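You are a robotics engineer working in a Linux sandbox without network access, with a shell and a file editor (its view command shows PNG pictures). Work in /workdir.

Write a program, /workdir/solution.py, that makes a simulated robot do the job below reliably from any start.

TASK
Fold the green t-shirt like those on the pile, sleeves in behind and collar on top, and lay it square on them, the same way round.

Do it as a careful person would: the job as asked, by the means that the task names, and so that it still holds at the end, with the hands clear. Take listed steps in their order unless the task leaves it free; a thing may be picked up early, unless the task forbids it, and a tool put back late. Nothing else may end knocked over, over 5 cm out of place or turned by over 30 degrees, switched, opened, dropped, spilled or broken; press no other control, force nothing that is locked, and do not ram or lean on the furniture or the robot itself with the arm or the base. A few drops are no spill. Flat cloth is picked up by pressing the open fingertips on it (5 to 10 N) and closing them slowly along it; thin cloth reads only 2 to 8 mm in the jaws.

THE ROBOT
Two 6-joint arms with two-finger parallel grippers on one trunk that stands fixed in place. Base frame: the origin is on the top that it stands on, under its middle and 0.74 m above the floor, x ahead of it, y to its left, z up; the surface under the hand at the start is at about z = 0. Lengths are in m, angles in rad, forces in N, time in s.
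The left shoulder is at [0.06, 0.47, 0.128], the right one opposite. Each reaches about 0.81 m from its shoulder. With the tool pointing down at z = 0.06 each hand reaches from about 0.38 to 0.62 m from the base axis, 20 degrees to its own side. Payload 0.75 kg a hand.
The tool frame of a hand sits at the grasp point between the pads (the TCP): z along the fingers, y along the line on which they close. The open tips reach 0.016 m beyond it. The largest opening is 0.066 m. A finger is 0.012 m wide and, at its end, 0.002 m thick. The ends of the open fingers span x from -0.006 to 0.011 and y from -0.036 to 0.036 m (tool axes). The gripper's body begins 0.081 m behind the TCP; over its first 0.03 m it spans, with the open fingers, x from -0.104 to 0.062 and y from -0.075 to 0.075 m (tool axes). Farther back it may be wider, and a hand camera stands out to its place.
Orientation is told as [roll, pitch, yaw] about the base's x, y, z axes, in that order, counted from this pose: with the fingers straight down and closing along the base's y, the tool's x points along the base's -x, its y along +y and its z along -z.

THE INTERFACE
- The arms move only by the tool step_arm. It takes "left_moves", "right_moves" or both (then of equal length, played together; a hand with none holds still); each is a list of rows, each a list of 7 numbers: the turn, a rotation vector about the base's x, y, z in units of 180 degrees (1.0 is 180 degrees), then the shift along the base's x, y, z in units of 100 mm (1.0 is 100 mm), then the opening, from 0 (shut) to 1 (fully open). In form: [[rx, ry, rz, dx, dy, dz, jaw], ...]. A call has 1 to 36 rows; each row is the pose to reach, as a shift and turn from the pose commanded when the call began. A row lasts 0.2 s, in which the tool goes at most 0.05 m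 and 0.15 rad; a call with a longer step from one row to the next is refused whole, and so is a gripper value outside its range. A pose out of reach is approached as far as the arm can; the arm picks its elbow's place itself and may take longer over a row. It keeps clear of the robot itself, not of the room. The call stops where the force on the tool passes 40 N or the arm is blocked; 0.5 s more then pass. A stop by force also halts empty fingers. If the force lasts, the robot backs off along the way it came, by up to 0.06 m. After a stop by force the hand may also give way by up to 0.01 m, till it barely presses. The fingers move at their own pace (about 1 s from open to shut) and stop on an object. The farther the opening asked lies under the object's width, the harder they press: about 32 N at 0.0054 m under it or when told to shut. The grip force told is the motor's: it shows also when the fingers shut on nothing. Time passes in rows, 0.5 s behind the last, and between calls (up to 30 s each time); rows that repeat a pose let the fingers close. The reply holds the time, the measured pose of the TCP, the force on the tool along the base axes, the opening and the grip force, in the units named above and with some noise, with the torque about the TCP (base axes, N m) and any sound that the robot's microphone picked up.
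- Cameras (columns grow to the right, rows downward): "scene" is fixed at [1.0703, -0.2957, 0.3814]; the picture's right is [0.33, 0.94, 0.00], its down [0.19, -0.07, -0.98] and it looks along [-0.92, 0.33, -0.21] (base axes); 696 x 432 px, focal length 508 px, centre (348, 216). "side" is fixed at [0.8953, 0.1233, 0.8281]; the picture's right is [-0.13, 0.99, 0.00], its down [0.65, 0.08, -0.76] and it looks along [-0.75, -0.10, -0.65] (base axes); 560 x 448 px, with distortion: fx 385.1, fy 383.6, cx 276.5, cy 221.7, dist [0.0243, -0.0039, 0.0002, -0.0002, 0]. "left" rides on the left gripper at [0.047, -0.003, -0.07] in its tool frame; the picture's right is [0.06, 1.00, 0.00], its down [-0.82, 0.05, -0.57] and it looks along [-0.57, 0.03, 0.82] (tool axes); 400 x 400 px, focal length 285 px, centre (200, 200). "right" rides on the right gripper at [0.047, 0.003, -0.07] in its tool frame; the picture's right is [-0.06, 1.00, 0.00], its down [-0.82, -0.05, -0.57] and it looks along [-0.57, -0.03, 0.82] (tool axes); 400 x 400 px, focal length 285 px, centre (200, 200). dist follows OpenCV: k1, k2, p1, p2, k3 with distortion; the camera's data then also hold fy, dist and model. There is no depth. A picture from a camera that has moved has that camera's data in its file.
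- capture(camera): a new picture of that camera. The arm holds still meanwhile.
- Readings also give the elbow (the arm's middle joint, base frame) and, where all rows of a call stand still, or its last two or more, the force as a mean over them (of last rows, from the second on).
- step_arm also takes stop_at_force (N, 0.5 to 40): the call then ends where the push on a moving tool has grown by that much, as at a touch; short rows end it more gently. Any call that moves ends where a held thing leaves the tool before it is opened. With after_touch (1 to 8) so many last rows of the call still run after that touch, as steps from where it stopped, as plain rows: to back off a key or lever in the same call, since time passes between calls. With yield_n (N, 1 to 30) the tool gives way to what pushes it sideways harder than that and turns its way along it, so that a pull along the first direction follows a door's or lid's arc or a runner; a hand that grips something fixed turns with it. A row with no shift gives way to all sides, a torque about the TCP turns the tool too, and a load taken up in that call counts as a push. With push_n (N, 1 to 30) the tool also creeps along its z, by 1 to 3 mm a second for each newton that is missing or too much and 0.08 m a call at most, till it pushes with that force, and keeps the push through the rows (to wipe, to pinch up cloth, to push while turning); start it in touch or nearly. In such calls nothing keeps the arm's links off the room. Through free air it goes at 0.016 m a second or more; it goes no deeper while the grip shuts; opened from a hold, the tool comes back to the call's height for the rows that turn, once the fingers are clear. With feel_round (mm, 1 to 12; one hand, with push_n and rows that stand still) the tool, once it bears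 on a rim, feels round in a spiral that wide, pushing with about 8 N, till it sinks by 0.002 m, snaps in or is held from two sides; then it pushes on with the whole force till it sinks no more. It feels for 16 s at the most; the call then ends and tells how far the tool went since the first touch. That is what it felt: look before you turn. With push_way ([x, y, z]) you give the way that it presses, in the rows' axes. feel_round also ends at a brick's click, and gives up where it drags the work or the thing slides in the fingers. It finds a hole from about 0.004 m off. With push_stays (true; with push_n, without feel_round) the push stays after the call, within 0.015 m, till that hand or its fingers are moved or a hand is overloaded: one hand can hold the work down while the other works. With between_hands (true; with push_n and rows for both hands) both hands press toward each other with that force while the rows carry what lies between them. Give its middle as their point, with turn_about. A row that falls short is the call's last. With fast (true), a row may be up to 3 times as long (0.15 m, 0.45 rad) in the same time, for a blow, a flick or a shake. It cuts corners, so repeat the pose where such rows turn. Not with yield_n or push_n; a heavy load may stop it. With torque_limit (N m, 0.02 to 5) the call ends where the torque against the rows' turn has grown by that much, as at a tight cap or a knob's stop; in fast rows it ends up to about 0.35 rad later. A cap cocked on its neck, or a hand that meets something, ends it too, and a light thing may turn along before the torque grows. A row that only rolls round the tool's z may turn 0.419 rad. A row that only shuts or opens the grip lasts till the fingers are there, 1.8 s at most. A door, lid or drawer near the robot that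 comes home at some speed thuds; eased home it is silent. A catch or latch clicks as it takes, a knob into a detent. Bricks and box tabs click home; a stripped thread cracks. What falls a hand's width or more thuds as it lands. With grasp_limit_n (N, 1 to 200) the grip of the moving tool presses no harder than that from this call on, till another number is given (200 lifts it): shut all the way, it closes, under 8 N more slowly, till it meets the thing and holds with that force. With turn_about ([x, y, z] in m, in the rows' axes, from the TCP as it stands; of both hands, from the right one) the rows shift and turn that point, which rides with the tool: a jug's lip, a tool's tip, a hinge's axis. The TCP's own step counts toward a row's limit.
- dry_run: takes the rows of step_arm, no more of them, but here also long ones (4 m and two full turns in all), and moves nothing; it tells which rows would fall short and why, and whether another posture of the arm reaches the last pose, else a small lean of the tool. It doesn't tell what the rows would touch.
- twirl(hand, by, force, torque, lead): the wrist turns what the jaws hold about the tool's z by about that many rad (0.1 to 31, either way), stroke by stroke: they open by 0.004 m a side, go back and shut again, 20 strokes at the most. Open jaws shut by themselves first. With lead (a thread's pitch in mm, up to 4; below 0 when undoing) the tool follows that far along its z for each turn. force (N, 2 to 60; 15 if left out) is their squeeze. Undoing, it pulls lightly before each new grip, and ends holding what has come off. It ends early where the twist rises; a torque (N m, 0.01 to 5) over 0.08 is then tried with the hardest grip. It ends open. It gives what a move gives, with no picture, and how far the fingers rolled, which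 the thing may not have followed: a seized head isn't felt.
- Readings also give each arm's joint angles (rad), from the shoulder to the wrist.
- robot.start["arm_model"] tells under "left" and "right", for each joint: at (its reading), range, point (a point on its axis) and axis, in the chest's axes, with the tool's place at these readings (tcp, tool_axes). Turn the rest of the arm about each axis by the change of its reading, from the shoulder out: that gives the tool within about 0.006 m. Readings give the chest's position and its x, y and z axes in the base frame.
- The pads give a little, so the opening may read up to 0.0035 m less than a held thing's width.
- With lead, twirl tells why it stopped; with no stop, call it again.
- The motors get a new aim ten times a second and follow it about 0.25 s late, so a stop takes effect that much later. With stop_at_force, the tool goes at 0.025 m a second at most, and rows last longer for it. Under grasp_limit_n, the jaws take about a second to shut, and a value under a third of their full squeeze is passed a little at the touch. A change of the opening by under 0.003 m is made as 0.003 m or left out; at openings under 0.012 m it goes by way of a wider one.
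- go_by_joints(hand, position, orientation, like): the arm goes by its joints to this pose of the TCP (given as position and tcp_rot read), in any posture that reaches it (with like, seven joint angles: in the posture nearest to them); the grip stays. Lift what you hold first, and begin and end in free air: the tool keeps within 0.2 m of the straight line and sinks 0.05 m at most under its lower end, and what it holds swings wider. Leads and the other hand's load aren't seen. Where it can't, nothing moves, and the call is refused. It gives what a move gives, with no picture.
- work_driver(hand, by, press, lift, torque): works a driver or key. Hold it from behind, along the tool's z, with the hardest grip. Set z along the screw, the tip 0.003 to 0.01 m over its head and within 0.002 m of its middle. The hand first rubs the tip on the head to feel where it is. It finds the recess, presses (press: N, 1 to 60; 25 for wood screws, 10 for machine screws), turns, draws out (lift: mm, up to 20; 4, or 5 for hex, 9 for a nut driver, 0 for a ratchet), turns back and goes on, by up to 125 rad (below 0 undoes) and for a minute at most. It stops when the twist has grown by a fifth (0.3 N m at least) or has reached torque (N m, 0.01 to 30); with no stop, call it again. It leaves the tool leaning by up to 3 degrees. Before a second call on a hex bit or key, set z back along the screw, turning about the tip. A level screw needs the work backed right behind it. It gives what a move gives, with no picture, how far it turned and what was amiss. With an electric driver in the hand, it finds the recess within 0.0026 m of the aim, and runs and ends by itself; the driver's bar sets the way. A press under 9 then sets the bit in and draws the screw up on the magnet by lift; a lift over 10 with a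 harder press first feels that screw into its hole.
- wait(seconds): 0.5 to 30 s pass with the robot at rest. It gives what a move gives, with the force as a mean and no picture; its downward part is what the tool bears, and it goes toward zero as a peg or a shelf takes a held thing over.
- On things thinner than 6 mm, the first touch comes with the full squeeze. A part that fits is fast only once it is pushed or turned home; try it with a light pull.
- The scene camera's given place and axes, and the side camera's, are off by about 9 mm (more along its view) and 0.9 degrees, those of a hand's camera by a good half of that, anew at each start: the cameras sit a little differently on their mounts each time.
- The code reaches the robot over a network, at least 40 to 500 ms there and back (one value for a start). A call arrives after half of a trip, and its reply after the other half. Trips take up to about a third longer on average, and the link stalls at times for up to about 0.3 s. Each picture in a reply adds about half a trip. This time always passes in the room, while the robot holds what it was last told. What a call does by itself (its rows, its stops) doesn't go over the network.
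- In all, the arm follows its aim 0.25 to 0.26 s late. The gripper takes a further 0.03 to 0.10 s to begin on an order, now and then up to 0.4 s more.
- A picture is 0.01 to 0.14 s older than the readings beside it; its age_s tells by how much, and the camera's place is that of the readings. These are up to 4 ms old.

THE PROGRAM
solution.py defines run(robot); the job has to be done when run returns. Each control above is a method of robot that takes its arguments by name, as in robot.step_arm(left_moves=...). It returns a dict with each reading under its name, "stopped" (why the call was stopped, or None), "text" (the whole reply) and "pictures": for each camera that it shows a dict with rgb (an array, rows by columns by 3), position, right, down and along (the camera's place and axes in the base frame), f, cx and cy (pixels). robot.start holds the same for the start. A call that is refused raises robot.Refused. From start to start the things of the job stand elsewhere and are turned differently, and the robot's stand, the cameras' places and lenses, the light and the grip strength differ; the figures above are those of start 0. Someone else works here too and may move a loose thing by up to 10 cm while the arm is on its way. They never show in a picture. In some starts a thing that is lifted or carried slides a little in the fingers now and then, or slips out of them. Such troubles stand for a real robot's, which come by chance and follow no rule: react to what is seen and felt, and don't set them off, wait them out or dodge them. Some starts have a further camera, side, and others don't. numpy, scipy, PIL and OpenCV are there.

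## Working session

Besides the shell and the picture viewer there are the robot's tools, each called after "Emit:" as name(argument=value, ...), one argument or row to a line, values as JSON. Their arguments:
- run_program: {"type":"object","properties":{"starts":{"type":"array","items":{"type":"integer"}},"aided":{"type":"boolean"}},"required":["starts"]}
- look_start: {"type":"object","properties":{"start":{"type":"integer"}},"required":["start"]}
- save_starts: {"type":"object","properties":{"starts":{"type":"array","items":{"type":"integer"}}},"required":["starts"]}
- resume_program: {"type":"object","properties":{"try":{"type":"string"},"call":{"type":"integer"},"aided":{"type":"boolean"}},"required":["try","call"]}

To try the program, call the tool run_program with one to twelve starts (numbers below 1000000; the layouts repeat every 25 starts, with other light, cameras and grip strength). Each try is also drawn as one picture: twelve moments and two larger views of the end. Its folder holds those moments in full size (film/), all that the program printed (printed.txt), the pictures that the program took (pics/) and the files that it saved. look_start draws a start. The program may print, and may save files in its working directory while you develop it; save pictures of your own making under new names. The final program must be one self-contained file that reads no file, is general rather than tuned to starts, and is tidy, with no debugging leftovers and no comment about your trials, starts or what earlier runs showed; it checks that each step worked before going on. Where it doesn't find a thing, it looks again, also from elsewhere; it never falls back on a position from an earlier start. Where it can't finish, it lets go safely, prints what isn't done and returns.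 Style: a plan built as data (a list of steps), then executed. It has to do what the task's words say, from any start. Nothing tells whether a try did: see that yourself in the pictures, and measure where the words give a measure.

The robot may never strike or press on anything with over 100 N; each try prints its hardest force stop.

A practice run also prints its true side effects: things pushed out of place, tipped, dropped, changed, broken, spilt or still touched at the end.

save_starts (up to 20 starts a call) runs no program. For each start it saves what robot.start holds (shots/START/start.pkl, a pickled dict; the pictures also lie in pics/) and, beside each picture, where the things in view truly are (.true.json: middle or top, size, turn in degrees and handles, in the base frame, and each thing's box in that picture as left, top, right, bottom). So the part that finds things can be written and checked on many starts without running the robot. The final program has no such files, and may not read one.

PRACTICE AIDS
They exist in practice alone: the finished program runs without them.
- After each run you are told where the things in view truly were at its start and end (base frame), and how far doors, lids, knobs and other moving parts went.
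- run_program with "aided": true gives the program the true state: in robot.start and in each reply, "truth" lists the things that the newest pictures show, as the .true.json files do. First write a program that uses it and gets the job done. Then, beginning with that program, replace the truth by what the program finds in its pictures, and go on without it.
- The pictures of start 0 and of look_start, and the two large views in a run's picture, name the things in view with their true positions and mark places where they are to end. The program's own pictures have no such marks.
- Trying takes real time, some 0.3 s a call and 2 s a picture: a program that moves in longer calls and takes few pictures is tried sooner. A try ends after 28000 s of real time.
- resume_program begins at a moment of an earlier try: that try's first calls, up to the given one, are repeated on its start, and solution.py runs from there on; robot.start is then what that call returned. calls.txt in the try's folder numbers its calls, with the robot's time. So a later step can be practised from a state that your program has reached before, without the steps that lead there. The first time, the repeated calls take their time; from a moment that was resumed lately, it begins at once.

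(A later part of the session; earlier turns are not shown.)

```bash
cd /workdir; cat src/h*.py src/i*.py src/j*.py
```

```text
# ----------------------------------------------------- laying the shirt flat

ALONG_X, ALONG_Y = np.eye(2)
HEM_HOLD, HEM_MISFIT, TANGLED, ROUNDS = 0.288, 0.155, 0.066, 18
FRONT, UNKNOWN, BACK = 1, 0, -1
TRAIL_VIEW = ((0.22, 0.18, 0.45), (0.32, 0.0), 0.0)
# The two ways to lay the shirt down between the arms: the x of its hem, and the way up its body.
LAYS = ((0.145, ALONG_X), (0.59, -ALONG_X))
# Tracks of the fingertips. For shaking: x and height. For laying: distance from where the hem is to end, and height.
SHAKE_OUT = [(0.5, 0.51), (0.38, 0.41)] * 2 + [(0.63, 0.43)] * 2 + [(0.46, 0.285), (0.32, 0.145), (0.22, 0.02)]
TURN_OVER = [(0.05, 0.47)] * 2 + [(0.2, 0.315), (0.34, 0.185), (0.44, 0.285)]
LAY_DOWN = [(0.46, 0.47)] * 3 + [(0.29, 0.305), (0.14, 0.145), (0.04, 0.02), (0.0, 0.011)]


def hoist_and_drag(rig, hand):
    """Shake the shirt from one hand and draw it over the table, so that its lowest point trails; returns the way."""
    start, end = np.array([0.175, -0.07 * SIDE[hand]]), np.array([0.495, 0.165 * SIDE[hand]])
    top, dip, middle, low = (upright(at(xy, z), rig.aim[hand][YAW]) for xy, z in (
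        (start, 0.58), (start, 0.36), (0.6 * start + 0.4 * end, 0.5), (end, 0.18)))
    rig.move({hand: [changed(rig.aim[hand], z=0.15), top, dip, top, dip, top, top, middle, low]},
             [STEADY, BRISK] + [QUICK] * 4 + [STEADY] * 3)
    return unit(end - start)


def spread(job):
    """Stretch the shirt between both hands, shake it out and lay it down toward the robot."""
    bar, middle = Bar(job.rig, ALONG_Y), np.array([0.39, job.lane])
    bar.width = min(bar.width, 0.4)
    bar.hoist(middle, 0.49)
    while bar.width < 0.52 and bar.tension() < 4.5:
        bar.width += 0.025
        bar.go([(middle, 0.49)], STEADY)
    bar.width = norm(np.subtract(*bar.ends()))
    bar.go([(np.array([x, middle[1]]), z) for x, z in SHAKE_OUT], [QUICK] * 4 + [BRISK] * 2 + [0.045] * 3)


def spread_by_ends(job, shirt, scores, hoists):
    """Hang the shirt from the best-scoring point of its outline and then from whatever hangs lowest, so many times
    in all, which finds two ends of it; then spread it by them."""
    rig = job.rig
    point, inward = shirt.tip(scores - 3 * np.maximum(0, 0.17 - shirt.outline[:, 0]))
    for count in range(1, hoists + 3):
        depth = 0.035 if count == 1 and hoists > 1 else 0.018  # a heap's outline looks wider than it is
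        hand, pose = best_pinch(point + depth * inward, inward, 0.048)
        pinch(rig, {hand: pose})
        way, free = hoist_and_drag(rig, hand), other(hand)
        rig.move({free: [view_pose(free, *TRAIL_VIEW)] * 2}, QUICK)
        trail = Footprint([rig.look(free)])
        if not trail.found:
            raise Trouble("lost sight of the shirt")
        point, inward = trail.tip(-trail.outline @ way)
        pose = pinch_pose(free, point + 0.018 * inward, inward, 0.045)[1]
        if count >= hoists and pose is not None and norm(point - rig.aim[hand][:2]) > 0.22:
            pinch(rig, {free: pose})
            return spread(job)
        release(rig)
    raise Trouble("found no two ends of the shirt")


def spread_again(job, shirt):
    """Spread the shirt by what hung lowest the last time and the point farthest from that."""
    lowest = shirt.tip(shirt.outline[:, 0])
    tips = [lowest, shirt.tip(np.linalg.norm(shirt.outline - lowest[0], axis=1))]
    options = [(math.inf, None)]
    for pair in (tips, tips[::-1]):
        span = pair[0][0] - pair[1][0]
        spin = wrap(heading(ALONG_Y) - heading(span))
        costs, poses = zip(*(pinch_pose(hand, point + 0.018 * inward, inward, 0.045, to_turn=spin)
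                             for hand, (point, inward) in zip(HANDS, pair)))
        if span[1] > -0.05 and norm(span) > 0.22:
            options.append((sum(costs) + abs(spin), poses))
    poses = min(options, key=lambda option: option[0])[1]
    if poses is None:
        raise Trouble("the ends of the shirt are out of reach")
    pinch(job.rig, dict(zip(HANDS, poses)))
    spread(job)


def hem_hold(corners, up, face):
    """The best way to take the hem's corners so that the shirt comes to lie face up: the poses, the lay, and whether
    that turns the shirt over; or None."""
    options = [(math.inf, None)]
    for pair, lay in itertools.product((corners, corners[::-1]), LAYS):
        span = pair[0] - pair[1]
        spin = wrap(heading(ALONG_Y) - heading(span))
        flips = bool(towards(heading(up) + spin) @ lay[1] < 0)
        ways = [unit(up - SIDE[hand] * unit(span)) for hand in HANDS]
        costs, poses = zip(*(pinch_pose(hand, corner + 0.016 * way, way, 0.04, 0.0, spin + flips * mirror_twist(way, span))
                             for hand, corner, way in zip(HANDS, pair, ways)))
        if span[1] > -0.08 and abs(spin) < 2.3 and norm(span) > 0.2 and flips == (face != FRONT):
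            options.append((sum(costs) + 0.5 * abs(spin), (dict(zip(HANDS, poses)), lay, flips)))
    return min(options, key=lambda option: option[0])[1]


def lay_by_hem(job, poses, lay, flips):
    """Let the shirt hang from the corners of its hem, and lay it down collar first."""
    pinch(job.rig, poses)
    hem, up, hem_line = np.array([lay[0], job.lane]), lay[1], poses["left"][:2] - poses["right"][:2]
    bar = Bar(job.rig, ALONG_Y, [flips * mirror_twist(jaw_line(poses[hand]), hem_line) for hand in HANDS])
    bar.width = HEM_HOLD
    stops = [(hem + distance * up, z) for distance, z in (LAY_DOWN if flips else TURN_OVER + LAY_DOWN)]
    bar.hoist(hem + 0.25 * up, 0.47)
    bar.go(stops, [BRISK] + [STEADY] * (len(stops) - 1))
    let_go(job.rig, {hand: 0.03 * SIDE[hand] * ALONG_Y - 0.015 * up for hand in HANDS}, 0.04)


def face_of(layout):
    """Which side of the body is up. A print right at the far end from the hem is on a part that has flopped over."""
    if layout.shirt.emblem_area < 0.0006:
        return BACK if layout.length > 0.33 else UNKNOWN
    return FRONT if within(layout.place, layout.shirt.emblem.mean(0))[0] < -0.06 else BACK


def lay_flat(job):
    """Work the shirt open until it lies flat and face up between the arms."""
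    spreads = lays = 0
    for _ in range(ROUNDS):
        job.check_time()
        shirt = job.shirt()
        layout, (corners, up, misfit) = flat_layout(shirt), shirt.hem()
        if face_of(layout) == FRONT and layout.is_open() and abs(layout.up[0]) > 0.95:
            return
        hold = hem_hold(corners, up, face_of(layout))
        try:
            if hold and misfit < HEM_MISFIT and shirt.area > TANGLED and lays < 5:
                spreads, lays = 0, lays + (1 if layout.length > 0.33 or spreads else 2)
                lay_by_hem(job, *hold)
            elif spreads % 3 and shirt.area > TANGLED:
                spreads += 1
                spread_again(job, shirt)
            elif spreads:
                spreads = 1
                spread_by_ends(job, shirt, shirt.outline[:, 0], 1)
            else:
                spreads, lays = 1, 0
                reach = np.linalg.norm(shirt.outline - shirt.centre, axis=1)
                spread_by_ends(job, shirt, reach, 1 if shirt.area > TANGLED else 2)
        except Trouble:
            spreads = 0
        release(job.rig)
    raise Trouble("could not get the shirt to lie flat")


# ------------------------------------------------------- folding and stacking
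# Both folds are made in the air: the shirt hangs from the two ends of a crease, and is laid down so that what is
# beyond the crease comes to lie behind the front. First the lower half goes behind, then both sides with the sleeves.
# From then on one hand keeps hold of the loose layers at the collar end, until the shirt lies well on the pile; the
# other, on the pile's side, lets go of the lower end to push and to look.

HALF_LENGTH, SIDE_CREASE = 0.22, 0.095
EDGE_HOLD, FOLD_HOLD, SHOULDER_HOLD = 0.012, 0.014, 0.028
PARKING, MEETING, MEETING_SLACK = np.array([0.585, 0.0]), np.array([0.315, -0.015, 0.3]), np.array([0.015, 0.015, 0.22])
# Tracks of the fingertips: how far toward the held crease from the middle of where the shirt is to lie, how high
# over it, and how much the fingers lean back. The side fold goes out to lay the far side down, and returns over it.
HALF_TRACK = np.array([(-0.14, 0.285, 0.0), (-0.14, 0.225, 0.0), (-0.02, 0.11, 0.1), (0.07, 0.03, 0.4),
                       (0.108, 0.016, 0.4)])
SIDE_TRACK = np.array([(0.02, 0.365, 0.3), (0.02, 0.335, 0.3), (-0.11, 0.195, 0.6), (-0.145, 0.185, 0.7),
                       (-0.04, 0.11, 0.35), (0.045, 0.03, 0.3), (0.075, 0.02, 0.3)])
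STACK_SLACKS = (0.012, 0.014, 0.016, 0.018, 0.02, 0.022)


def pinch_crease(rig, spots, level, gap, stations):
    """Pinch the ends of a crease with the free hands, closing across it, with room in the wrists to take it to each
    station: a place, and the way from the right hand to the left one there. Hands that are close lean toward each
    other to keep their bodies apart; more so where they face each other with their bulky sides."""
    span, yaws = spots["left"] - spots["right"], {}
    spins = np.unwrap([heading(span)] + [heading(line) for _, line in stations]) - heading(span)
    for hand in HANDS:
        outs = np.array([outward(hand, place) for place in [spots[hand]] + [place for place, _ in stations]])
        yaws[hand] = outs[0] + wrap(heading(SIDE[hand] * span) - outs[0])
        if np.abs(yaws[hand] + spins - outs).max() > 2.75:
            yaws[hand] = outs[0] + wrap(heading(-SIDE[hand] * span) - outs[0])
        if hand not in free_hands(rig):
            yaws[hand] = rig.aim[hand][YAW]
    inward = {hand: SIDE[hand] * towards(yaws[hand]) @ span < 0 for hand in HANDS}
    slants = {hand: (norm(span) < 0.22) * (0.15 + 0.2 * inward[hand] + 0.12 * all(inward.values())) for hand in HANDS}
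    poses = {}
    for hand in free_hands(rig):
        away, tip = towards(outward(hand, spots[hand])), at(spots[hand], level + 0.004)
        options = ((fingertips(tip, tilt * away - slant * SIDE[hand] * unit(span), yaws[hand], gap), slant)
                   for tilt in (0.0, 0.12, 0.24, 0.36)
                   for slant in slants[hand] + np.array([0, -0.05, 0.1, -0.1, 0.2, 0.3]))
        poses[hand], slants[hand] = next((option for option in options if reachable(hand, option[0])), (None, 0.0))
    pinch(rig, poses)
    return Bar(rig, stations[0][1], slants=slants.values())


def lay_crease(bar, level, middle, way, track):
    """Hoist the cloth, turn it in the air and lay it down about this middle, with the held crease on `way`'s side."""
    stops = [(middle + along * way, level + z, 1.0, -lean * way) for along, z, lean in track]
    start, top = stops[0][:2]
    lift = [(bar.middle, bar.rig.aim["left"][Z] + 0.05, 0.0)]
    if abs(bar.spin) > 0.5:
        lift += [(bar.middle + share * (start - bar.middle), top, share) for share in (0.0, 0.33, 0.67)]
    bar.width += 0.012
    bar.go(lift + stops[:1], STEADY)
    bar.go(stops[1:], [STEADY] * (len(stops) - 4) + [GENTLE] * 3)


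def fold_in_half(job):
    """Take the side seams at mid-height, and lay the shirt down on its own lower half."""
    layout = flat_layout(job.shirt())
    job.demand(layout.is_open(), "the shirt no longer lies flat", 0)
    job.facing = ALONG_X * np.sign(layout.up[0])
    spots = {layout.hand(side): layout.point(-HALF_LENGTH, side * (layout.edge(side, -HALF_LENGTH) - EDGE_HOLD))
             for side in (1, -1)}
    middle = np.array([0.295, 0.0]) - 0.04 * job.side * left_of(job.facing)
    lay_crease(pinch_crease(job.rig, spots, 0.0, 0.04, [(middle, ALONG_Y)]), 0.0, middle, -job.facing, HALF_TRACK)
    let_go(job.rig, {hand: -0.035 * job.facing for hand in HANDS}, 0.035)


def roles(job):
    """The hand for the collar end, and the one for the lower end."""
    return HANDS if job.side > 0 else HANDS[::-1]


def take_side_crease(job, layout, level, stations):
    """Pinch the ends of the crease that has one side and its sleeve beyond it."""
    rig, side = job.rig, job.side
    inner = side * min(SIDE_CREASE, layout.edge(side, -layout.length / 2) - 0.025)
    ends = layout.top(inner) - SHOULDER_HOLD, layout.bottom(inner) + FOLD_HOLD
    spots = {hand: layout.point(u, side * min(SIDE_CREASE, layout.edge(side, u) - EDGE_HOLD))
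             if hand in free_hands(rig) else tip_of(rig.where(hand))[:2] for hand, u in zip(roles(job), ends)}
    return pinch_crease(rig, spots, level, 0.048, stations)


def lay_folded(job, bar, middle, level, track):
    """Lay the shirt down from its side crease with both sides behind it, and free the hand at its lower end."""
    job.facing, way = job.side * bar.line, left_of(bar.line)
    lay_crease(bar, level, middle + (FOLD_HOLD + (bar.width - job.length) / 2) * job.facing, way, track)
    let_go(job.rig, {roles(job)[1]: 0.035 * way}, 0.035)


def fold_sides(job):
    """Fold the sides and sleeves behind, and put the shirt down beyond where the pile is to come."""
    layout = half_layout(job.shirt(0.01), job.facing)
    job.demand(layout.shirt.emblem_area > 0.001, "the shirt's front is not on top", 0)
    job.demand(abs(layout.length - 2 * PILE_HALF[0]) < 0.022, "the shirt is not folded at the right length", 3)
    job.demand(min(layout.edge(side, 0.03 - layout.length) for side in (1, -1)) > 0.13, "a side is rolled in", 3)
    job.length = layout.length
    bar = take_side_crease(job, layout, 0.0, [(PARKING, ALONG_Y), (MEETING[:2], ALONG_X)])
    lay_folded(job, bar, PARKING, 0.0, np.maximum(SIDE_TRACK, (-0.12, 0.0, 0.0)))


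def fetch_pile(job):
    """Slide the pile to the middle between the arms, where both hands reach over it."""
    follow_pile(job, job.pile)
    if not job.pile_moved:
        job.pile_home = job.pile
    parked = PARKING + np.array(list(itertools.product((-0.115, -0.05, 0.02, 0.09), np.linspace(-0.14, 0.14, 15))))
    goal = np.r_[MEETING[:2], nearest_yaw(MEETING[2], job.pile_home[2])]
    slide_pile(job, goal, MEETING_SLACK, np.vstack([FIXTURES, parked]))


def see_parcel(job, xy, level):
    """The axes of the folded shirt, which lies about there on this level."""
    views = survey(job.rig) if len(free_hands(job.rig)) > 1 else [overlook(job.rig, xy)]
    return parcel_layout(search(job.rig, views, level + 0.016), job.facing)


def stack_errors(layout, pile, side):
    """How far the shirt reaches beyond the pile's edges: rows for the collar end, the lower end, the side of the held
    crease and the other side; each near both of its corners."""
    u, v = within(pile, layout.shirt.outline).T * [[1], [side]]
    ends = [[(sign * u[np.abs(v - v.mean() - spot) < 0.008]).max(initial=0.0) - PILE_HALF[0] for spot in (0.05, -0.05)]
            for sign in (1, -1)]
    sides = [[(sign * v[np.abs(u - u.mean() - spot) < 0.008]).max(initial=0.0) - PILE_HALF[1] for spot in (0.07, -0.07)]
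             for sign in (1, -1)]
    return np.array(ends + sides)


def stack(job):
    """Lay the shirt on the pile, and lay it anew, allowing for how it came to lie, until it lies square."""
    line = job.side * towards(job.pile[2])
    layout = see_parcel(job, PARKING - (0.05, 0.0), 0.0)
    for count, slack in enumerate(STACK_SLACKS):
        bar = take_side_crease(job, layout, PILE_HEIGHT * job.stacked, [(job.pile[:2], line)])
        lay_folded(job, bar, job.pile[:2], PILE_HEIGHT, SIDE_TRACK)
        job.stacked = True
        layout = see_parcel(job, job.pile[:2], PILE_HEIGHT)
        if np.abs(stack_errors(layout, job.pile, job.side)).max() < slack:
            let_go(job.rig, {roles(job)[0]: 0.035 * left_of(line)}, 0.035)
            stack_errors(see_parcel(job, job.pile[:2], PILE_HEIGHT), job.pile, job.side)
            return
    raise Trouble("the shirt does not lie square on the pile")


# ------------------------------------------------------------------- the job

TIME_LIMIT, MAX_SETBACKS = 2400.0, 8


class OutOfTime(Exception):
    """The job has taken too long."""


class Job:
    """What the steps know and hand on to each other."""

    def __init__(self, robot):
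        self.rig, self.setbacks, self.views = Rig(robot), 0, []
        self.pile = self.pile_home = self.side = self.lane = self.facing = self.length = self.seen = None
        self.pile_moved = self.stacked = False

    def shirt(self, z=0.006):
        """The shirt's footprint on the level z; the last pictures serve if the arms have not moved since."""
        fresh = self.seen is not None and self.seen[0] is self.rig.reading
        shirt = search(self.rig, self.seen[1] if fresh else survey(self.rig), z)
        self.seen = self.rig.reading, shirt.views
        return shirt

    def check_time(self):
        if self.rig.reading["t"] > TIME_LIMIT:
            raise OutOfTime

    def demand(self, holds, complaint, patience):
        """Insist on something; a matter of neatness only up to so many setbacks (0: always)."""
        if not holds and not 0 < patience <= self.setbacks:
            raise Trouble(complaint)


def calibrate_arms(job):
    job.views += tour(job.rig)
    error, matches = calibrate(job.views)
    job.demand(matches > 60, "too little to be seen for calibrating the arms", 1)
    job.rig.set_error(error)
    for view in job.views:
        view.correct(error[view.hand])


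def find_pile(job):
    """Find the pile, and choose the y at which the shirt can be laid out clear of it."""
    views, job.views = job.views or survey(job.rig), []
    job.pile, pile = see_pile(job.rig, views, False)
    job.pile_home, job.side = job.pile, -np.sign(job.pile[1])
    room = np.abs(pile.outline[pile.outline[:, 0] < 0.45, 1]).min(initial=1.0)
    job.lane = np.sign(job.pile[1]) * np.clip(room - 0.31, -0.04, 0.0)


def clear_lane(job):
    """Before another try at folding: the shirt comes off the pile, and the pile goes back to its place."""
    if not job.pile_moved:
        return
    rig, shirt = job.rig, job.shirt(0.03)
    if job.stacked or clearance(job.pile, shirt.outline) < 0.01:
        away = np.array([0.33, -0.25 * np.sign(job.pile_home[1])])
        point, inward = shirt.tip(-np.linalg.norm(shirt.outline - away, axis=1))
        spot = point + 0.02 * inward
        hand, pose = best_pinch(spot, inward, 0.045, PILE_HEIGHT * (clearance(job.pile, spot[None]) < 0))
        pinch(rig, {hand: pose})
        rig.move({hand: [upright(at(xy, z), pose[YAW]) for xy, z in ((spot, 0.5), (away, 0.55), (away, 0.15))]})
        release(rig)
        shirt, job.stacked = job.shirt(), False
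    follow_pile(job, job.pile)
    send_pile_home(job, np.vstack([FIXTURES, shirt.outline[::6]]))


def return_pile(job):
    follow_pile(job, job.pile)
    send_pile_home(job)


def clear_hands(job):
    park(job.rig, *HANDS)


Step = namedtuple("Step", "task action back_to")
PLAN = [
    Step("calibrate the arms", calibrate_arms, calibrate_arms),
    Step("find the pile", find_pile, find_pile),
    Step("clear the space between the arms", clear_lane, clear_lane),
    Step("lay the shirt flat, face up", lay_flat, clear_lane),
    Step("fold its lower half behind", fold_in_half, clear_lane),
    Step("fold its sides and sleeves behind", fold_sides, clear_lane),
    Step("slide the pile between the arms", fetch_pile, fetch_pile),
    Step("lay the shirt on the pile", stack, clear_lane),
    Step("slide the pile back to its place", return_pile, return_pile),
    Step("take the hands clear", clear_hands, clear_hands),
]


def execute(job):
    """Work through the plan; returns the steps that are left undone."""
    index = 0
    while index < len(PLAN) and job.setbacks <= MAX_SETBACKS:
        step = PLAN[index]
        try:
            job.check_time()
            step.action(job)
            index += 1
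        except OutOfTime:
            break
        except (Trouble, job.rig.robot.Refused) as trouble:
            print(f"setback in '{step.task}': {trouble}")
            job.setbacks += 1
            release(job.rig)
            if not isinstance(trouble, Miss):
                index = [earlier.action for earlier in PLAN].index(step.back_to)
    return PLAN[index:]


def run(robot):
    job = Job(robot)
    for step in execute(job):
        print("not done:", step.task)
```

```bash
cd /workdir; cat dev/harness.py dev/e8.py dev/r7.py dev/c1.py dev/err.py dev/t21.py dev/t22.py dev/mockrun.py
```

```text
import time as _time, pickle as _pickle, builtins as _b, os as _os
np.set_printoptions(precision=3,suppress=True,linewidth=220)
_LOG=open('log.txt','w'); _W0=_time.time(); REC=[]
ST=int(re.findall(r'start(\d+)',_os.getcwd())[0]) if '_start' in _os.getcwd() else 0
def print(*a):
    _LOG.write(' '.join(str(x) for x in a)+'\n'); _LOG.flush()
class Spy:
    def __init__(s,robot):
        global SPY
        SPY=s; s._r=robot; s.start=robot.start; s.Refused=robot.Refused; s.n=0; s.rig=None; s.truth=robot.start.get('truth')
    def __getattr__(s,name):
        def call(**k):
            res=getattr(s._r,name)(**k); s.n+=1
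            if res.get('truth'): s.truth=res['truth']
            e={a:b for a,b in res.items() if a not in('text','pictures')}; e.update(call=name,n=s.n,args={a:b for a,b in k.items() if 'moves' not in a}); REC.append(e)
            if name!='capture':
                hs=[h for h in HANDS if h+'_moves' in k]
                print(f"  #{s.n} [{_time.time()-_W0:.0f}s t={res.get('t')}] rows={len(k[hs[0]+'_moves']) if hs else ''} {e['args']}",*[f"| {h[0]} {res[h+'_position']} F{res[h+'_force']} gap {res[h+'_finger_gap']}" for h in hs])
                extra=[l[:150] for l in res.get('text','').split('\n') if l and not l.startswith(('t:','left_','right_','chest','stops so far','left joints','right joints'))]
                if extra: print('      TEXT',extra)
            return res
        return call
    def shirt(s):
        t=[x for x in (s.truth or []) if 'green' in x['name']]
        return t[0] if t else None
def tru():
    t=SPY.shirt()
    if t: print('   TRUTH',t['own_corners'],t['neck'],t['lies_open'],t['top_z'])
def slabs(): print('   SLABS',[(x['centre'],x.get('yaw')) for x in SPY.truth or [] if 'folded' in x['name']])
VIEWS=[]; TAG=['']
_look=Rig.look
def _spy_look(self,hand):
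    v=_look(self,hand); VIEWS.append(dict(n=self.robot.n,hand=hand,joints=v.joints,rgb=v.rgb,focal=v.focal,centre=v.centre,mount=v.mount,mount_axes=v.mount_axes,error=self.error[hand].copy(),truth=self.robot.truth,tag=TAG[0])); return v
Rig.look=_spy_look
_play=Rig.play
def _spy_play(self,rows,loaded=False,**o):
    r=_play(self,rows,loaded,**o)
    if r: print('      ENDED',r)
    REC[-1]['aim']={h:rows[h][-1] for h in rows}; REC[-1]['where']={h:self.where(h) for h in HANDS}
    print('       off(mm)',*[f"{h[0]} {((self.where(h)-rows[h][-1])[:3]*1000).round(0)} aim {rows[h][-1]}" for h in rows])
    return r
Rig.play=_spy_play
def dump(**k): _pickle.dump(dict(rec=REC,views=VIEWS,**k),open('log.pkl','wb'))
def traced(name,after=None,tag=True):
    f=globals()[name]
    def g(*a,**k):
        print('>>',name,*[x for x in a if isinstance(x,(np.ndarray,float,int,str)) and np.size(x)<8])
        if tag: TAG[0]=name
        try: r=f(*a,**k)
        except Trouble as e:
            print('!!',name,repr(e)); raise
        if after: after(r,*a)
        return r
    globals()[name]=g
_run=run
def _lay(l): return f"L {l.length:.3f} up {heading(l.up):.2f} hem {l.hem} edges {np.array([l.edge(s,u) for u in (-0.12,-0.23,-0.32) for s in (1,-1)])} open {l.is_open()} face {face_of(l)}"
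_see=see_shirt
def see_shirt(rig,z,views):
    f=_see(rig,z,views); c,up,m=f.hem(); print(f'SHIRT #{SPY.n} t={rig.reading["t"]} area {f.area:.3f} bee {f.emblem_area:.4f} misfit {m:.3f}',_lay(flat_layout(f))); tru(); return f
for n_ in 'spread_by_ends spread_again fold_in_half fold_sides fetch_pile stack return_pile clear_lane'.split(): traced(n_)
def _bee(l): return within(l.place,l.shirt.emblem.mean(0)) if l.shirt.emblem_area else None
traced('half_layout',lambda l,*a: print('HALF L %.3f'%l.length,l.place,'edges',np.array([l.edge(s,u) for u in (0.03-l.length,-0.1) for s in (1,-1)]),'top',np.array([l.top(v) for v in (0.095,-0.095)]),'bee',_bee(l)),tag=False)
traced('parcel_layout',lambda l,*a: print('PARCEL L %.3f'%l.length,l.place,'box',l.shirt.box(l.place[2]),'edges',np.array([l.edge(s,u) for u in (-0.045,0.03-l.length) for s in (1,-1)]),'bee',_bee(l)),tag=False)
traced('stack_errors',lambda e,l,pile: (print('STACKERR',(e.ravel()*1000).round(0),'pile',pile),slabs()),tag=False)
traced('pinch_crease',lambda bar,rig,*a: print('CREASE gaps',rig.gap('left'),rig.gap('right'),'width %.3f spin %.2f'%(bar.width,bar.spin),bar.slants),tag=False)
traced('lay_by_hem',lambda r,job,poses,lay,flips: print('HEMLAY',lay,flips))
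traced('shove',lambda r,rig,hand,poses,way: print('PUSH',hand,'lean %.2f'%(poses[0][LEAN]@way),poses[0][:2],poses[-1][:2]))
def _sp(r,rig,near,st): p=pile_place(r); print('SEEN',p,'miss',p[:2]-near[:2]); slabs()
traced('see_pile',_sp)
for k_,s_ in enumerate(PLAN): PLAN[k_]=s_._replace(action=globals()[s_.action.__name__],back_to=globals()[s_.back_to.__name__]) if s_.action.__name__!='g' else s_
_demand=Job.demand
def demand(self,holds,complaint,patience):
    if not holds: print('DEMAND failed:',complaint)
    if GATES(complaint): _demand(self,holds,complaint,patience)
Job.demand=demand
_init=Job.__init__
def init(self,robot):
    global JOB
    _init(self,robot); JOB=self; prepare(self)
Job.__init__=init
import traceback as _tb
SKIP=28
def prepare(job): pass
def run(robot):
    configure()
    try: _run(Spy(robot))
    except Exception: print('CRASH',_tb.format_exc())
    finally:
        print('END',JOB.rig.reading['t'],_time.time()-_W0); tru(); slabs(); dump(error=JOB.rig.error,skip=SKIP)
SKIP=0
def GATES(c): return True
def configure():
    global TIME_LIMIT,MAX_SETBACKS,STACK_SLACKS
    TIME_LIMIT,MAX_SETBACKS,STACK_SLACKS=1e4,0,(0.0,1.0)
    del PLAN[:2]
def prepare(job):
    job.rig.set_error({h:np.array(e) for h,e in ERRS[ST].items()}); job.lane=0.0
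    job.pile=job.pile_home=np.array({3:(0.307,0.483,3.16),94:(0.293,-0.383,0.02)}[ST])
def shot(): SPY.capture(camera='scene')
_go=Bar.go
def go(self,stops,pace,loaded=True):
    _go(self,stops,pace,loaded)
    if TAG[0] in('fold_sides','stack'): shot()
Bar.go=go
_lf=lay_folded
def lay_folded(job,*a): _lf(job,*a); job.shirt(0.05); shot()
def GATES(c): return True
def configure():
    global TIME_LIMIT,MAX_SETBACKS
    TIME_LIMIT,MAX_SETBACKS=700,3
ERRS={94: {'left': [-0.01616, 0.00566, -0.00529, 0.06818, -0.0224, -0.02192, 0.00463, -0.00227, -0.00039, 0.00061, -0.00081, -0.00404], 'right': [-0.01811, 0.00037, 0.00461, 0.05989, -0.02317, 0.05231, 0.00423, 0.00136, 0.001, 0.00328, 0.00213, 0.00301]}, 9: {'left': [0.00405, 0.00144, 0.00063, 0.00413, 0.0307, 0.04278, 0.00449, -0.00404, 0.00123, -0.00056, -0.00065, -0.00274], 'right': [0.00228, -0.00185, 0.00255, 0.01881, -0.01643, -0.04102, 0.00629, 0.0037, -0.0026, 0.00038, 0.00811, -0.00218]}, 60: {'left': [-0.02724, -0.00143, -0.01755, 0.07871, 0.02319, -0.04689, -0.00241, 0.00062, -0.00081, 0.00394, -0.00237, -0.00287], 'right': [0.01531, -0.00379, -0.00329, -0.04732, -0.01081, 0.05822, -0.00359, 0.00051, 0.00082, 0.00458, 0.00372, -0.00582]}, 68: {'left': [0.01031, 0.0032, -0.00568, -0.0471, -0.00565, 0.01244, 0.00154, -0.00524, 0.00105, -0.00381, -0.00354, -0.00129], 'right': [-0.01755, 0.00431, -0.00184, 0.03623, 0.02132, -0.04171, 0.0097, 0.0063, -0.00083, 0.00346, -0.00122, 0.00159]}, 14: {'left': [0.00934, 0.00405, -0.00257, -0.06431, -0.01203, 0.0075, 0.00269, -0.0065, 0.00058, 0.00364, -0.00212, 0.00055], 'right': [-0.0342, 0.00205, 0.00605, 0.08227, 0.01333, -0.03411, -0.00178, 0.00377, -0.00182, -0.0016, 0.00511, 0.00149]}, 92: {'left': [0.00761, -0.00043, -0.00614, -0.02539, -0.03072, -0.00801, 0.00574, 0.0027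, 0.00037, -0.00163, -0.00257, -0.00066], 'right': [-0.0103, -0.00551, -0.00727, 0.02296, -0.00065, -0.07313, 0.00497, -0.0067, -0.00097, 0.00512, -0.00457, -0.00424]}, 97: {'left': [0.03049, -0.00128, 0.00372, -0.05178, 0.01001, -0.01601, -0.00465, 0.01611, -0.00119, 0.00295, 0.00415, 0.00568], 'right': [-0.00465, 0.00145, -0.00546, 0.05217, -0.04035, -0.01973, 0.00026, -0.00066, -0.00046, 0.00482, -1e-05, -0.00655]}, 33: {'left': [0.00364, 0.00291, 0.00089, -0.00097, -0.0052, 0.01775, -0.00069, 0.00068, 0.00044, 0.00535, -0.00039, -0.00553], 'right': [-0.01612, -0.00185, -0.00025, 0.04746, -0.00163, 0.01274, -0.00523, -0.00101, -0.00034, -0.00085, 0.00327, 0.00844]}, 41: {'left': [0.01469, -0.00381, 0.00444, -0.04518, 0.00794, 0.01271, 0.00445, -0.00027, 0.00026, -0.00045, 0.00029, 0.00576], 'right': [0.00516, 0.00027, -0.00737, -0.01417, 0.01103, -0.006, -0.00786, 0.00188, 0.00019, -0.00518, -0.00218, 0.00825]}, 40: {'left': [0.00736, 0.00019, 0.00055, -0.00885, 0.04084, 0.00202, 0.00222, 0.00051, 0.00017, -0.00046, -0.00064, -0.00806], 'right': [-0.00072, 0.00105, -0.00241, 0.01157, 0.01885, -0.00104, 0.00256, 0.00199, 0.00015, 0.00389, -0.00084, -0.00284]}, 62: {'left': [0.00299, -0.00012, 0.00082, 0.01339, 0.00058, -0.00522, -0.00652, 0.0017, -0.00018, -0.0033, 0.00045, -0.00392], 'right': [-0.00307, -0.0012, -0.00855, 0.02899, -0.01735, -0.02931, -0.00272, 0.00463, -0.00012, -0.0076, -0.00407, 0.00867]}, 3: {'left': [-0.00755, -0.00411, -0.00731, 0.06338, -0.00012, 0.00593, 0.00302, 0.00047, 0.00092, -0.00145, -0.0042, 6e-05], 'right': [-0.00344, -0.001, -0.00215, 0.05774, -0.05746, -0.01985, -0.0019, 0.0011, -0.00014, -0.00732, -0.00239, 0.00513]}}
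exec(open('/workdir/dev/mock.py').read()); VERB=False; CHECK=True
_fit=fitted; CL=[0,0]
def fitted(hand,pose):
    r=_fit(hand,pose); CL[0]=max(CL[0],abs(r[YAW]-pose[YAW])); CL[1]=max(CL[1],norm(r[:3]-pose[:3])); return r
def trial(name,job,f):
    m=job.rig.robot; m.log=[]; CL[:]=[0,0]; t=m.t
    try: f(job)
    except Trouble as e: print(name,"   TROUBLE",e); return
    L=np.array(m.log); print(name,'apart',L[:,0].round(3),'pole %.3f low %.3f'%(L[:,1].min(),L[:,2].min()),'clip',np.round(CL,3),'t %.0f'%(m.t-t),'leans',job.rig.aim['left'][LEAN].round(2),job.rig.aim['right'][LEAN].round(2))
def bee(f,pl): f.emblem=(pl[:2]-0.14*towards(pl[2]))[None]; f.emblem_area=0.003; return f
def parcel(pl): return parcel_layout(bee(foot(PARCEL,pl),pl+np.r_[0.11*towards(pl[2]),0]),towards(pl[2]))
def new(side):
    job=Job(Mock()); survey(job.rig); job.side=side; return job
for side in (1,-1):
  for a in (0,math.pi):
    job=new(side); pl=np.r_[(0.565 if a==0 else 0.18),0,a]; f=bee(foot(FLAT,pl),pl); job.shirt=lambda *a:f
    trial(f'side {side} half {a:.1f}',job,fold_in_half)
    for da,off in zip((0,0.1,-0.1,0,0),[(0,0,0),(0.025,0.027,0.32),(0.025,-0.027,-0.32),(-0.025,0.027,-0.32),(0.025,0.027,-0.32)]):
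        job=new(side); pl=np.r_[np.array([0.295,0])-0.04*side*left_of(towards(a))+0.111*towards(a),a+da]; f=bee(foot(HALFF,pl),pl); job.shirt=lambda *a:f; job.facing=towards(a)
        trial(f'  sides {da}',job,fold_sides)
        pile=MEETING+off+(0,0,math.pi*(side<0)); line=side*towards(pile[2])
        def g(job,lay,level): overlook(job.rig,lay.place[:2]-0.11*lay.up); lay_folded(job,take_side_crease(job,lay,level,[(pile[:2],line)]),pile[:2],PILE_HEIGHT,SIDE_TRACK)
        trial(f'     stack {pile}',job,lambda job:g(job,parcel(np.r_[PARKING,side*math.pi/2]),0))
        trial(f'     again',job,lambda job:g(job,parcel(pile),PILE_HEIGHT))
exec(open('/workdir/dev/mock.py').read())
import time
par=foot(PARCEL,PARKING-[0.005,0,0]); obs=np.vstack([FIXTURES,par.outline[::6],par.outline[::6]-(0.02,0)])
def route(p,goal,slack,obs):
    for k in range(8):
        if np.all(offset_of(p,goal)<slack): return p
        t=time.time()
        try: n=first_push(p,goal,slack,obs)
        except Trouble as e: print('    ',e,time.time()-t); return p
        h,poses,way=push_track(p,n,obs); print('    ',h,'lean %.2f'%(poses[0][LEAN]@towards(p[2]+push_for(p,n)[0])),'face',round(push_for(p,n)[0]/1.57),push_for(p,n)[1],'->',n,'%.1fs'%(time.time()-t)); p=n
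for name,(x,y,a) in {'A':(0.307,0.483,181),'A2':(0.407,0.483,181),'B':(0.293,-0.383,1),'B2':(0.343,-0.433,1),'C':(0.559,0.407,136),'D':(0.549,-0.417,46)}.items():
    h=np.array([x,y,math.radians(a)]); print(name)
    p=route(h,np.r_[MEETING,math.pi/2-1.42*np.sign(math.cos(h[2]))],MEETING_SLACK,obs); print('  back')
    goal=h.copy()
    while clearance(goal, FIXTURES) < 0.016: goal[:2] += 0.002 * unit(goal[:2] - SHOULDER[nearer_hand(goal)][:2])
    route(p,goal,np.array([0.018,0.018,0.2]),FIXTURES)
import os,sys; os.chdir('/workdir/tmp')
src=open('/workdir/dev/mock.py').read().split('\n',1)[1]
exec(open('/workdir/solution.py').read()); exec(src); VERB=False
F=int(sys.argv[1]); HOME=np.array([0.307,0.483,3.16]) if F==2 else np.array([0.293,-0.383,0.02]); STATE=dict(pile=HOME); ST=3 if F==2 else 94
if 'ERRS' in globals(): ERRS[ST]={h:[0]*12 for h in HANDS}
def tour(rig): return []
def calibrate(v): return {h:np.zeros(12) for h in HANDS},500
def bee(f,pl,u=-0.14): f.emblem=(pl[:2]+u*towards(pl[2]))[None]; f.emblem_area=0.003; return f
def pilefoot(pl): return bee(foot(PARCEL,pl),pl,-0.03)
_fp=first_push
def first_push(*a): STATE['pile']=_fp(*a); return STATE['pile']
_FP=Footprint
def scene():
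    t=TAG[0]; STATE[t]=STATE.get(t,0)+1; a=math.pi*(F==2); place=np.r_[0.18 if F==2 else 0.565,0,a]
    if t in('clear_lane',''): return foot(PARCEL,np.r_[0.3,0,0.5])
    if t=='spread_by_ends': return foot(sym([(0.13,0.08),(-0.13,0.24)]),np.r_[0.33,0,0.1])
    if t=='spread_again': return foot(FLAT,place)
    if t=='lay_by_hem' or t=='fold_in_half': return bee(foot(FLAT,place),place)
    if t=='fold_sides' and STATE[t]==1: pl=np.r_[np.array([0.315,0])-0.04*left_of(towards(a))+0.111*towards(a),a]; return bee(foot(HALFF,pl),pl)
    return pilefoot(PARKING)
def FP(views,z=0.006,colours=(GREEN,)):
    if ORANGE in colours or z>0.052: return pilefoot(STATE['pile']+[0,0.017*(TAG[0]=='stack'),0])
    f=scene() if len(views)>1 else foot(PARCEL,np.r_[0.33,0,0.5]); f.views=views; return f
class Footprint(_FP):
    def __new__(cls,*a,**k): return FP(*a,**k) if a else object.__new__(_FP)
run(Mock())
```

```bash
cd /workdir; cat dev/mock.py; cat dev/rv.py; cat dev/sv.py
```

```text
exec(open('/workdir/dev/lib.py').read())
class Refused(Exception): pass
class Mock:
    Refused=Refused
    def __init__(s):
        s.p={h:home(h)[:3] for h in HANDS}; s.R={h:FINGERS_DOWN.copy() for h in HANDS}; s.g={h:0.066 for h in HANDS}; s.t=0; s.start=s.read(); s.log=[]
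    def read(s):
        d=dict(t=s.t,stopped=None)
        for h in HANDS:
            q=inverse(h,s.p[h],s.R[h])*JOINT_SIGNS[h]
            d.update({h+'_position':s.p[h],h+'_tcp_rot':Rotation.from_matrix(s.R[h]@FINGERS_DOWN).as_euler('xyz'),h+'_finger_gap':max(s.g[h],0.003),h+'_force':[0,0,0],h+'_joint angles':np.insert(q,2,0)})
        return d
    def step_arm(s,fast=False,**k):
        n=0; P={}
        for h in HANDS:
            if h+'_moves' in k:
                r=np.array(k[h+'_moves']); n=len(r); assert n<=36
                p0,R0=s.p[h],s.R[h]; P[h]=[]
                for row in r:
                    p=p0+row[3:6]/10; R=turn(row[:3]*math.pi)@R0
                    assert norm(p-s.p[h])<=0.05*(3 if fast else 1)+1e-6 and norm(turn_of(R@s.R[h].T))<=0.15*(3 if fast else 1)+1e-6,(norm(p-s.p[h]),norm(turn_of(R@s.R[h].T)))
                    q=inverse(h,p,R)
                    if not (np.all(q>JOINT_LOW-0.03) and np.all(q<JOINT_HIGH+0.03)) or norm(forward(h,q)[0]-p)>0.002: print('   LIMIT',h,p,q)
                    s.p[h],s.R[h],s.g[h]=p,R,row[6]*0.066; P[h].append((p,R))
        s.t+=0.2*n+0.7
        if CHECK:
            A=[]
            for i in range(n):
                for h in P: s.p[h],s.R[h]=P[h][i]
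                A.append(apart(s))
            s.log.append(np.min(A,0)); s.worst=np.argmin(A,0)
        if VERB: print(f'  t={s.t:.1f} n={n}',*[f'{h[0]} {pose_of(h,s.p[h],s.R[h],s.g[h])}' for h in P])
        return s.read()
    def capture(s,camera):
        if camera not in HANDS: return {}
        h=camera; return dict(pictures={h:dict(rgb=np.zeros((400,400,3),np.uint8),f=285,cx=200,cy=200,position=s.p[h],right=s.R[h][:,0],down=s.R[h][:,1],along=s.R[h][:,2])})
VERB=True; CHECK=False
def foot(poly,place,bee=0):
    g=TABLE_GRID; P=place[:2]+np.array(poly)@axes_2d(place[2]); m=np.zeros(g.shape,np.uint8); cv2.fillPoly(m,[np.int32(np.round(g.pixels(P)))],1); m=m>0
    f=Footprint.__new__(Footprint); f.points=g.xy[m]; f.area=len(f.points)*g.cell**2; f.emblem_area=bee; f.found=f.whole=True; f.centre=f.points.mean(0); f.views=[]
    f.outline=g.metres(max(cv2.findContours(np.uint8(m),cv2.RETR_EXTERNAL,cv2.CHAIN_APPROX_NONE)[0],key=len)[:,0]); return f
def sym(half): return half+[(u,-v) for u,v in half[::-1]]
FLAT=sym([(-0.01,0.02),(0,0.047),(-0.035,0.15),(-0.1,0.245),(-0.175,0.205),(-0.16,0.152),(-0.42,0.152)])
BUNCH=sym([(-0.01,0.02),(0,0.047),(-0.05,0.14),(-0.12,0.2),(-0.175,0.19),(-0.16,0.152),(-0.42,0.152)])
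STRIP=sym([(-0.01,0.02),(0,0.047),(-0.015,0.095),(-0.42,0.095)])
PARCEL=sym([(0.112,0.095),(-0.112,0.095)])
def _box(x0,x1,y,z0,z1): return np.array([(a,b,c) for a in np.linspace(x0,x1,6) for b in np.linspace(-y,y,7) for c in np.linspace(z0,z1,4)])
BODY=np.vstack([_box(-0.035,0.062,0.075,-0.13,-0.081),_box(-0.03,0.035,0.04,-0.25,-0.13),_box(-0.115,-0.03,0.03,-0.15,-0.07),_box(0.03,0.07,0.022,-0.09,-0.05),_box(-0.01,0.015,0.02,-0.05,0.016)])
from scipy.spatial import cKDTree
def cloud(h,p,R):
    q=inverse(h,p,R); elbow=SHOULDER[h]+UPPER_ARM*(rot_z(q[0])@rot_y(q[1]+ELBOW_SET))[:,2]; w=p-0.2*R[:,2]
    arm=np.array([elbow+s*(w-elbow)+0.03*np.array(d) for s in np.linspace(0,1,12) for d in [(1,0,0),(-1,0,0),(0,1,0),(0,-1,0),(0,0,1),(0,0,-1)]])
    return np.vstack([p+BODY@R.T,arm])
def apart(s):
    c=[cloud(h,s.p[h],s.R[h]) for h in HANDS]
    return cKDTree(c[0]).query(c[1])[0].min(), min(np.linalg.norm(x[:,:2],axis=1).min() for x in c), min(x[:len(BODY)-168,2].min() for x in c)
HALFF=sym([(-0.01,0.02),(0,0.047),(-0.035,0.15),(-0.1,0.22),(-0.175,0.2),(-0.16,0.152),(-0.222,0.152)])
exec(open('/workdir/dev/lib.py').read())
ims=[]; size=int(sys.argv[1])
for r in sys.argv[2:]:
    r=glob.glob(f'/workdir/runs/{int(r):03d}_*')[0]
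    d=load(r); items=[]
    sc=[e['n'] for e in d['rec'] if e['call']=='capture' and e['args'].get('camera') in('scene','side')]
    fs=[f for f in sorted(glob.glob(f'{r}/pics/*.png'),key=lambda f:int(os.path.basename(f).split('_')[0])) if 'scene' in f or 'side' in f][-len(sc):] if sc else []
    for n,f in zip(sc,fs):
        im=cv2.imread(f); items.append((n,cv2.resize(im[0:432,80:620] if 'scene' in f else im[100:440,100:500],(400,400))))
    V=d['views']
    for a,b in zip(V,V[1:]):
        if b['n']-a['n']==1: items.append((b['n'],show(ortho([mkview(a),mkview(b)],Grid((0.08,-0.32),(0.72,0.32),0.0015),z=0.05 if b['tag']=='stack' else 0.008)[0])))
    for n,im in sorted(items,key=lambda x:x[0]): cv2.putText(im,str(n),(5,28),0,1.0,(0,0,255),2); ims.append(im)
mont(ims,'/workdir/tmp/a.jpg',size,1760//size)
exec(open('/workdir/dev/lib.py').read())
# ortho pictures of two-camera surveys with tags; args: run size start[:first_n[:last_n]]...
n=int(sys.argv[1]); size=int(sys.argv[2]); rows=[]
for a in sys.argv[3:]:
    a=[int(x) for x in a.split(':')]; a+=[0,9999][len(a)-1:]
    d=load(f'/workdir/runs/{n:03d}_start{a[0]}'); groups=[]
    for v in d['views'][d.get('skip',28):]:
        if groups and (v['n']-groups[-1][-1]['n']<=1 or v['tag']=='see_stack'==groups[-1][-1]['tag'] and len(groups[-1])==1): groups[-1].append(v)
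        else: groups.append([v])
    for g in groups:
        if len(g)==2 and a[1]<=g[0]['n']<=a[2]:
            im,G=ortho([mkview(v) for v in g],Grid((0.04,-0.32),(0.68,0.32),0.0015),z=0.05 if g[0]['tag']=='see_stack' else 0.005); im=show(im)
            cv2.putText(im,f"{a[0]}:{g[1]['n']} {g[0]['tag'].replace('fold_','').replace('spread','sp')[:11]}",(5,28),0,1.0,(0,0,255),2); rows.append(im)
mont(rows,'/workdir/tmp/a.jpg',size,1800//size)
```

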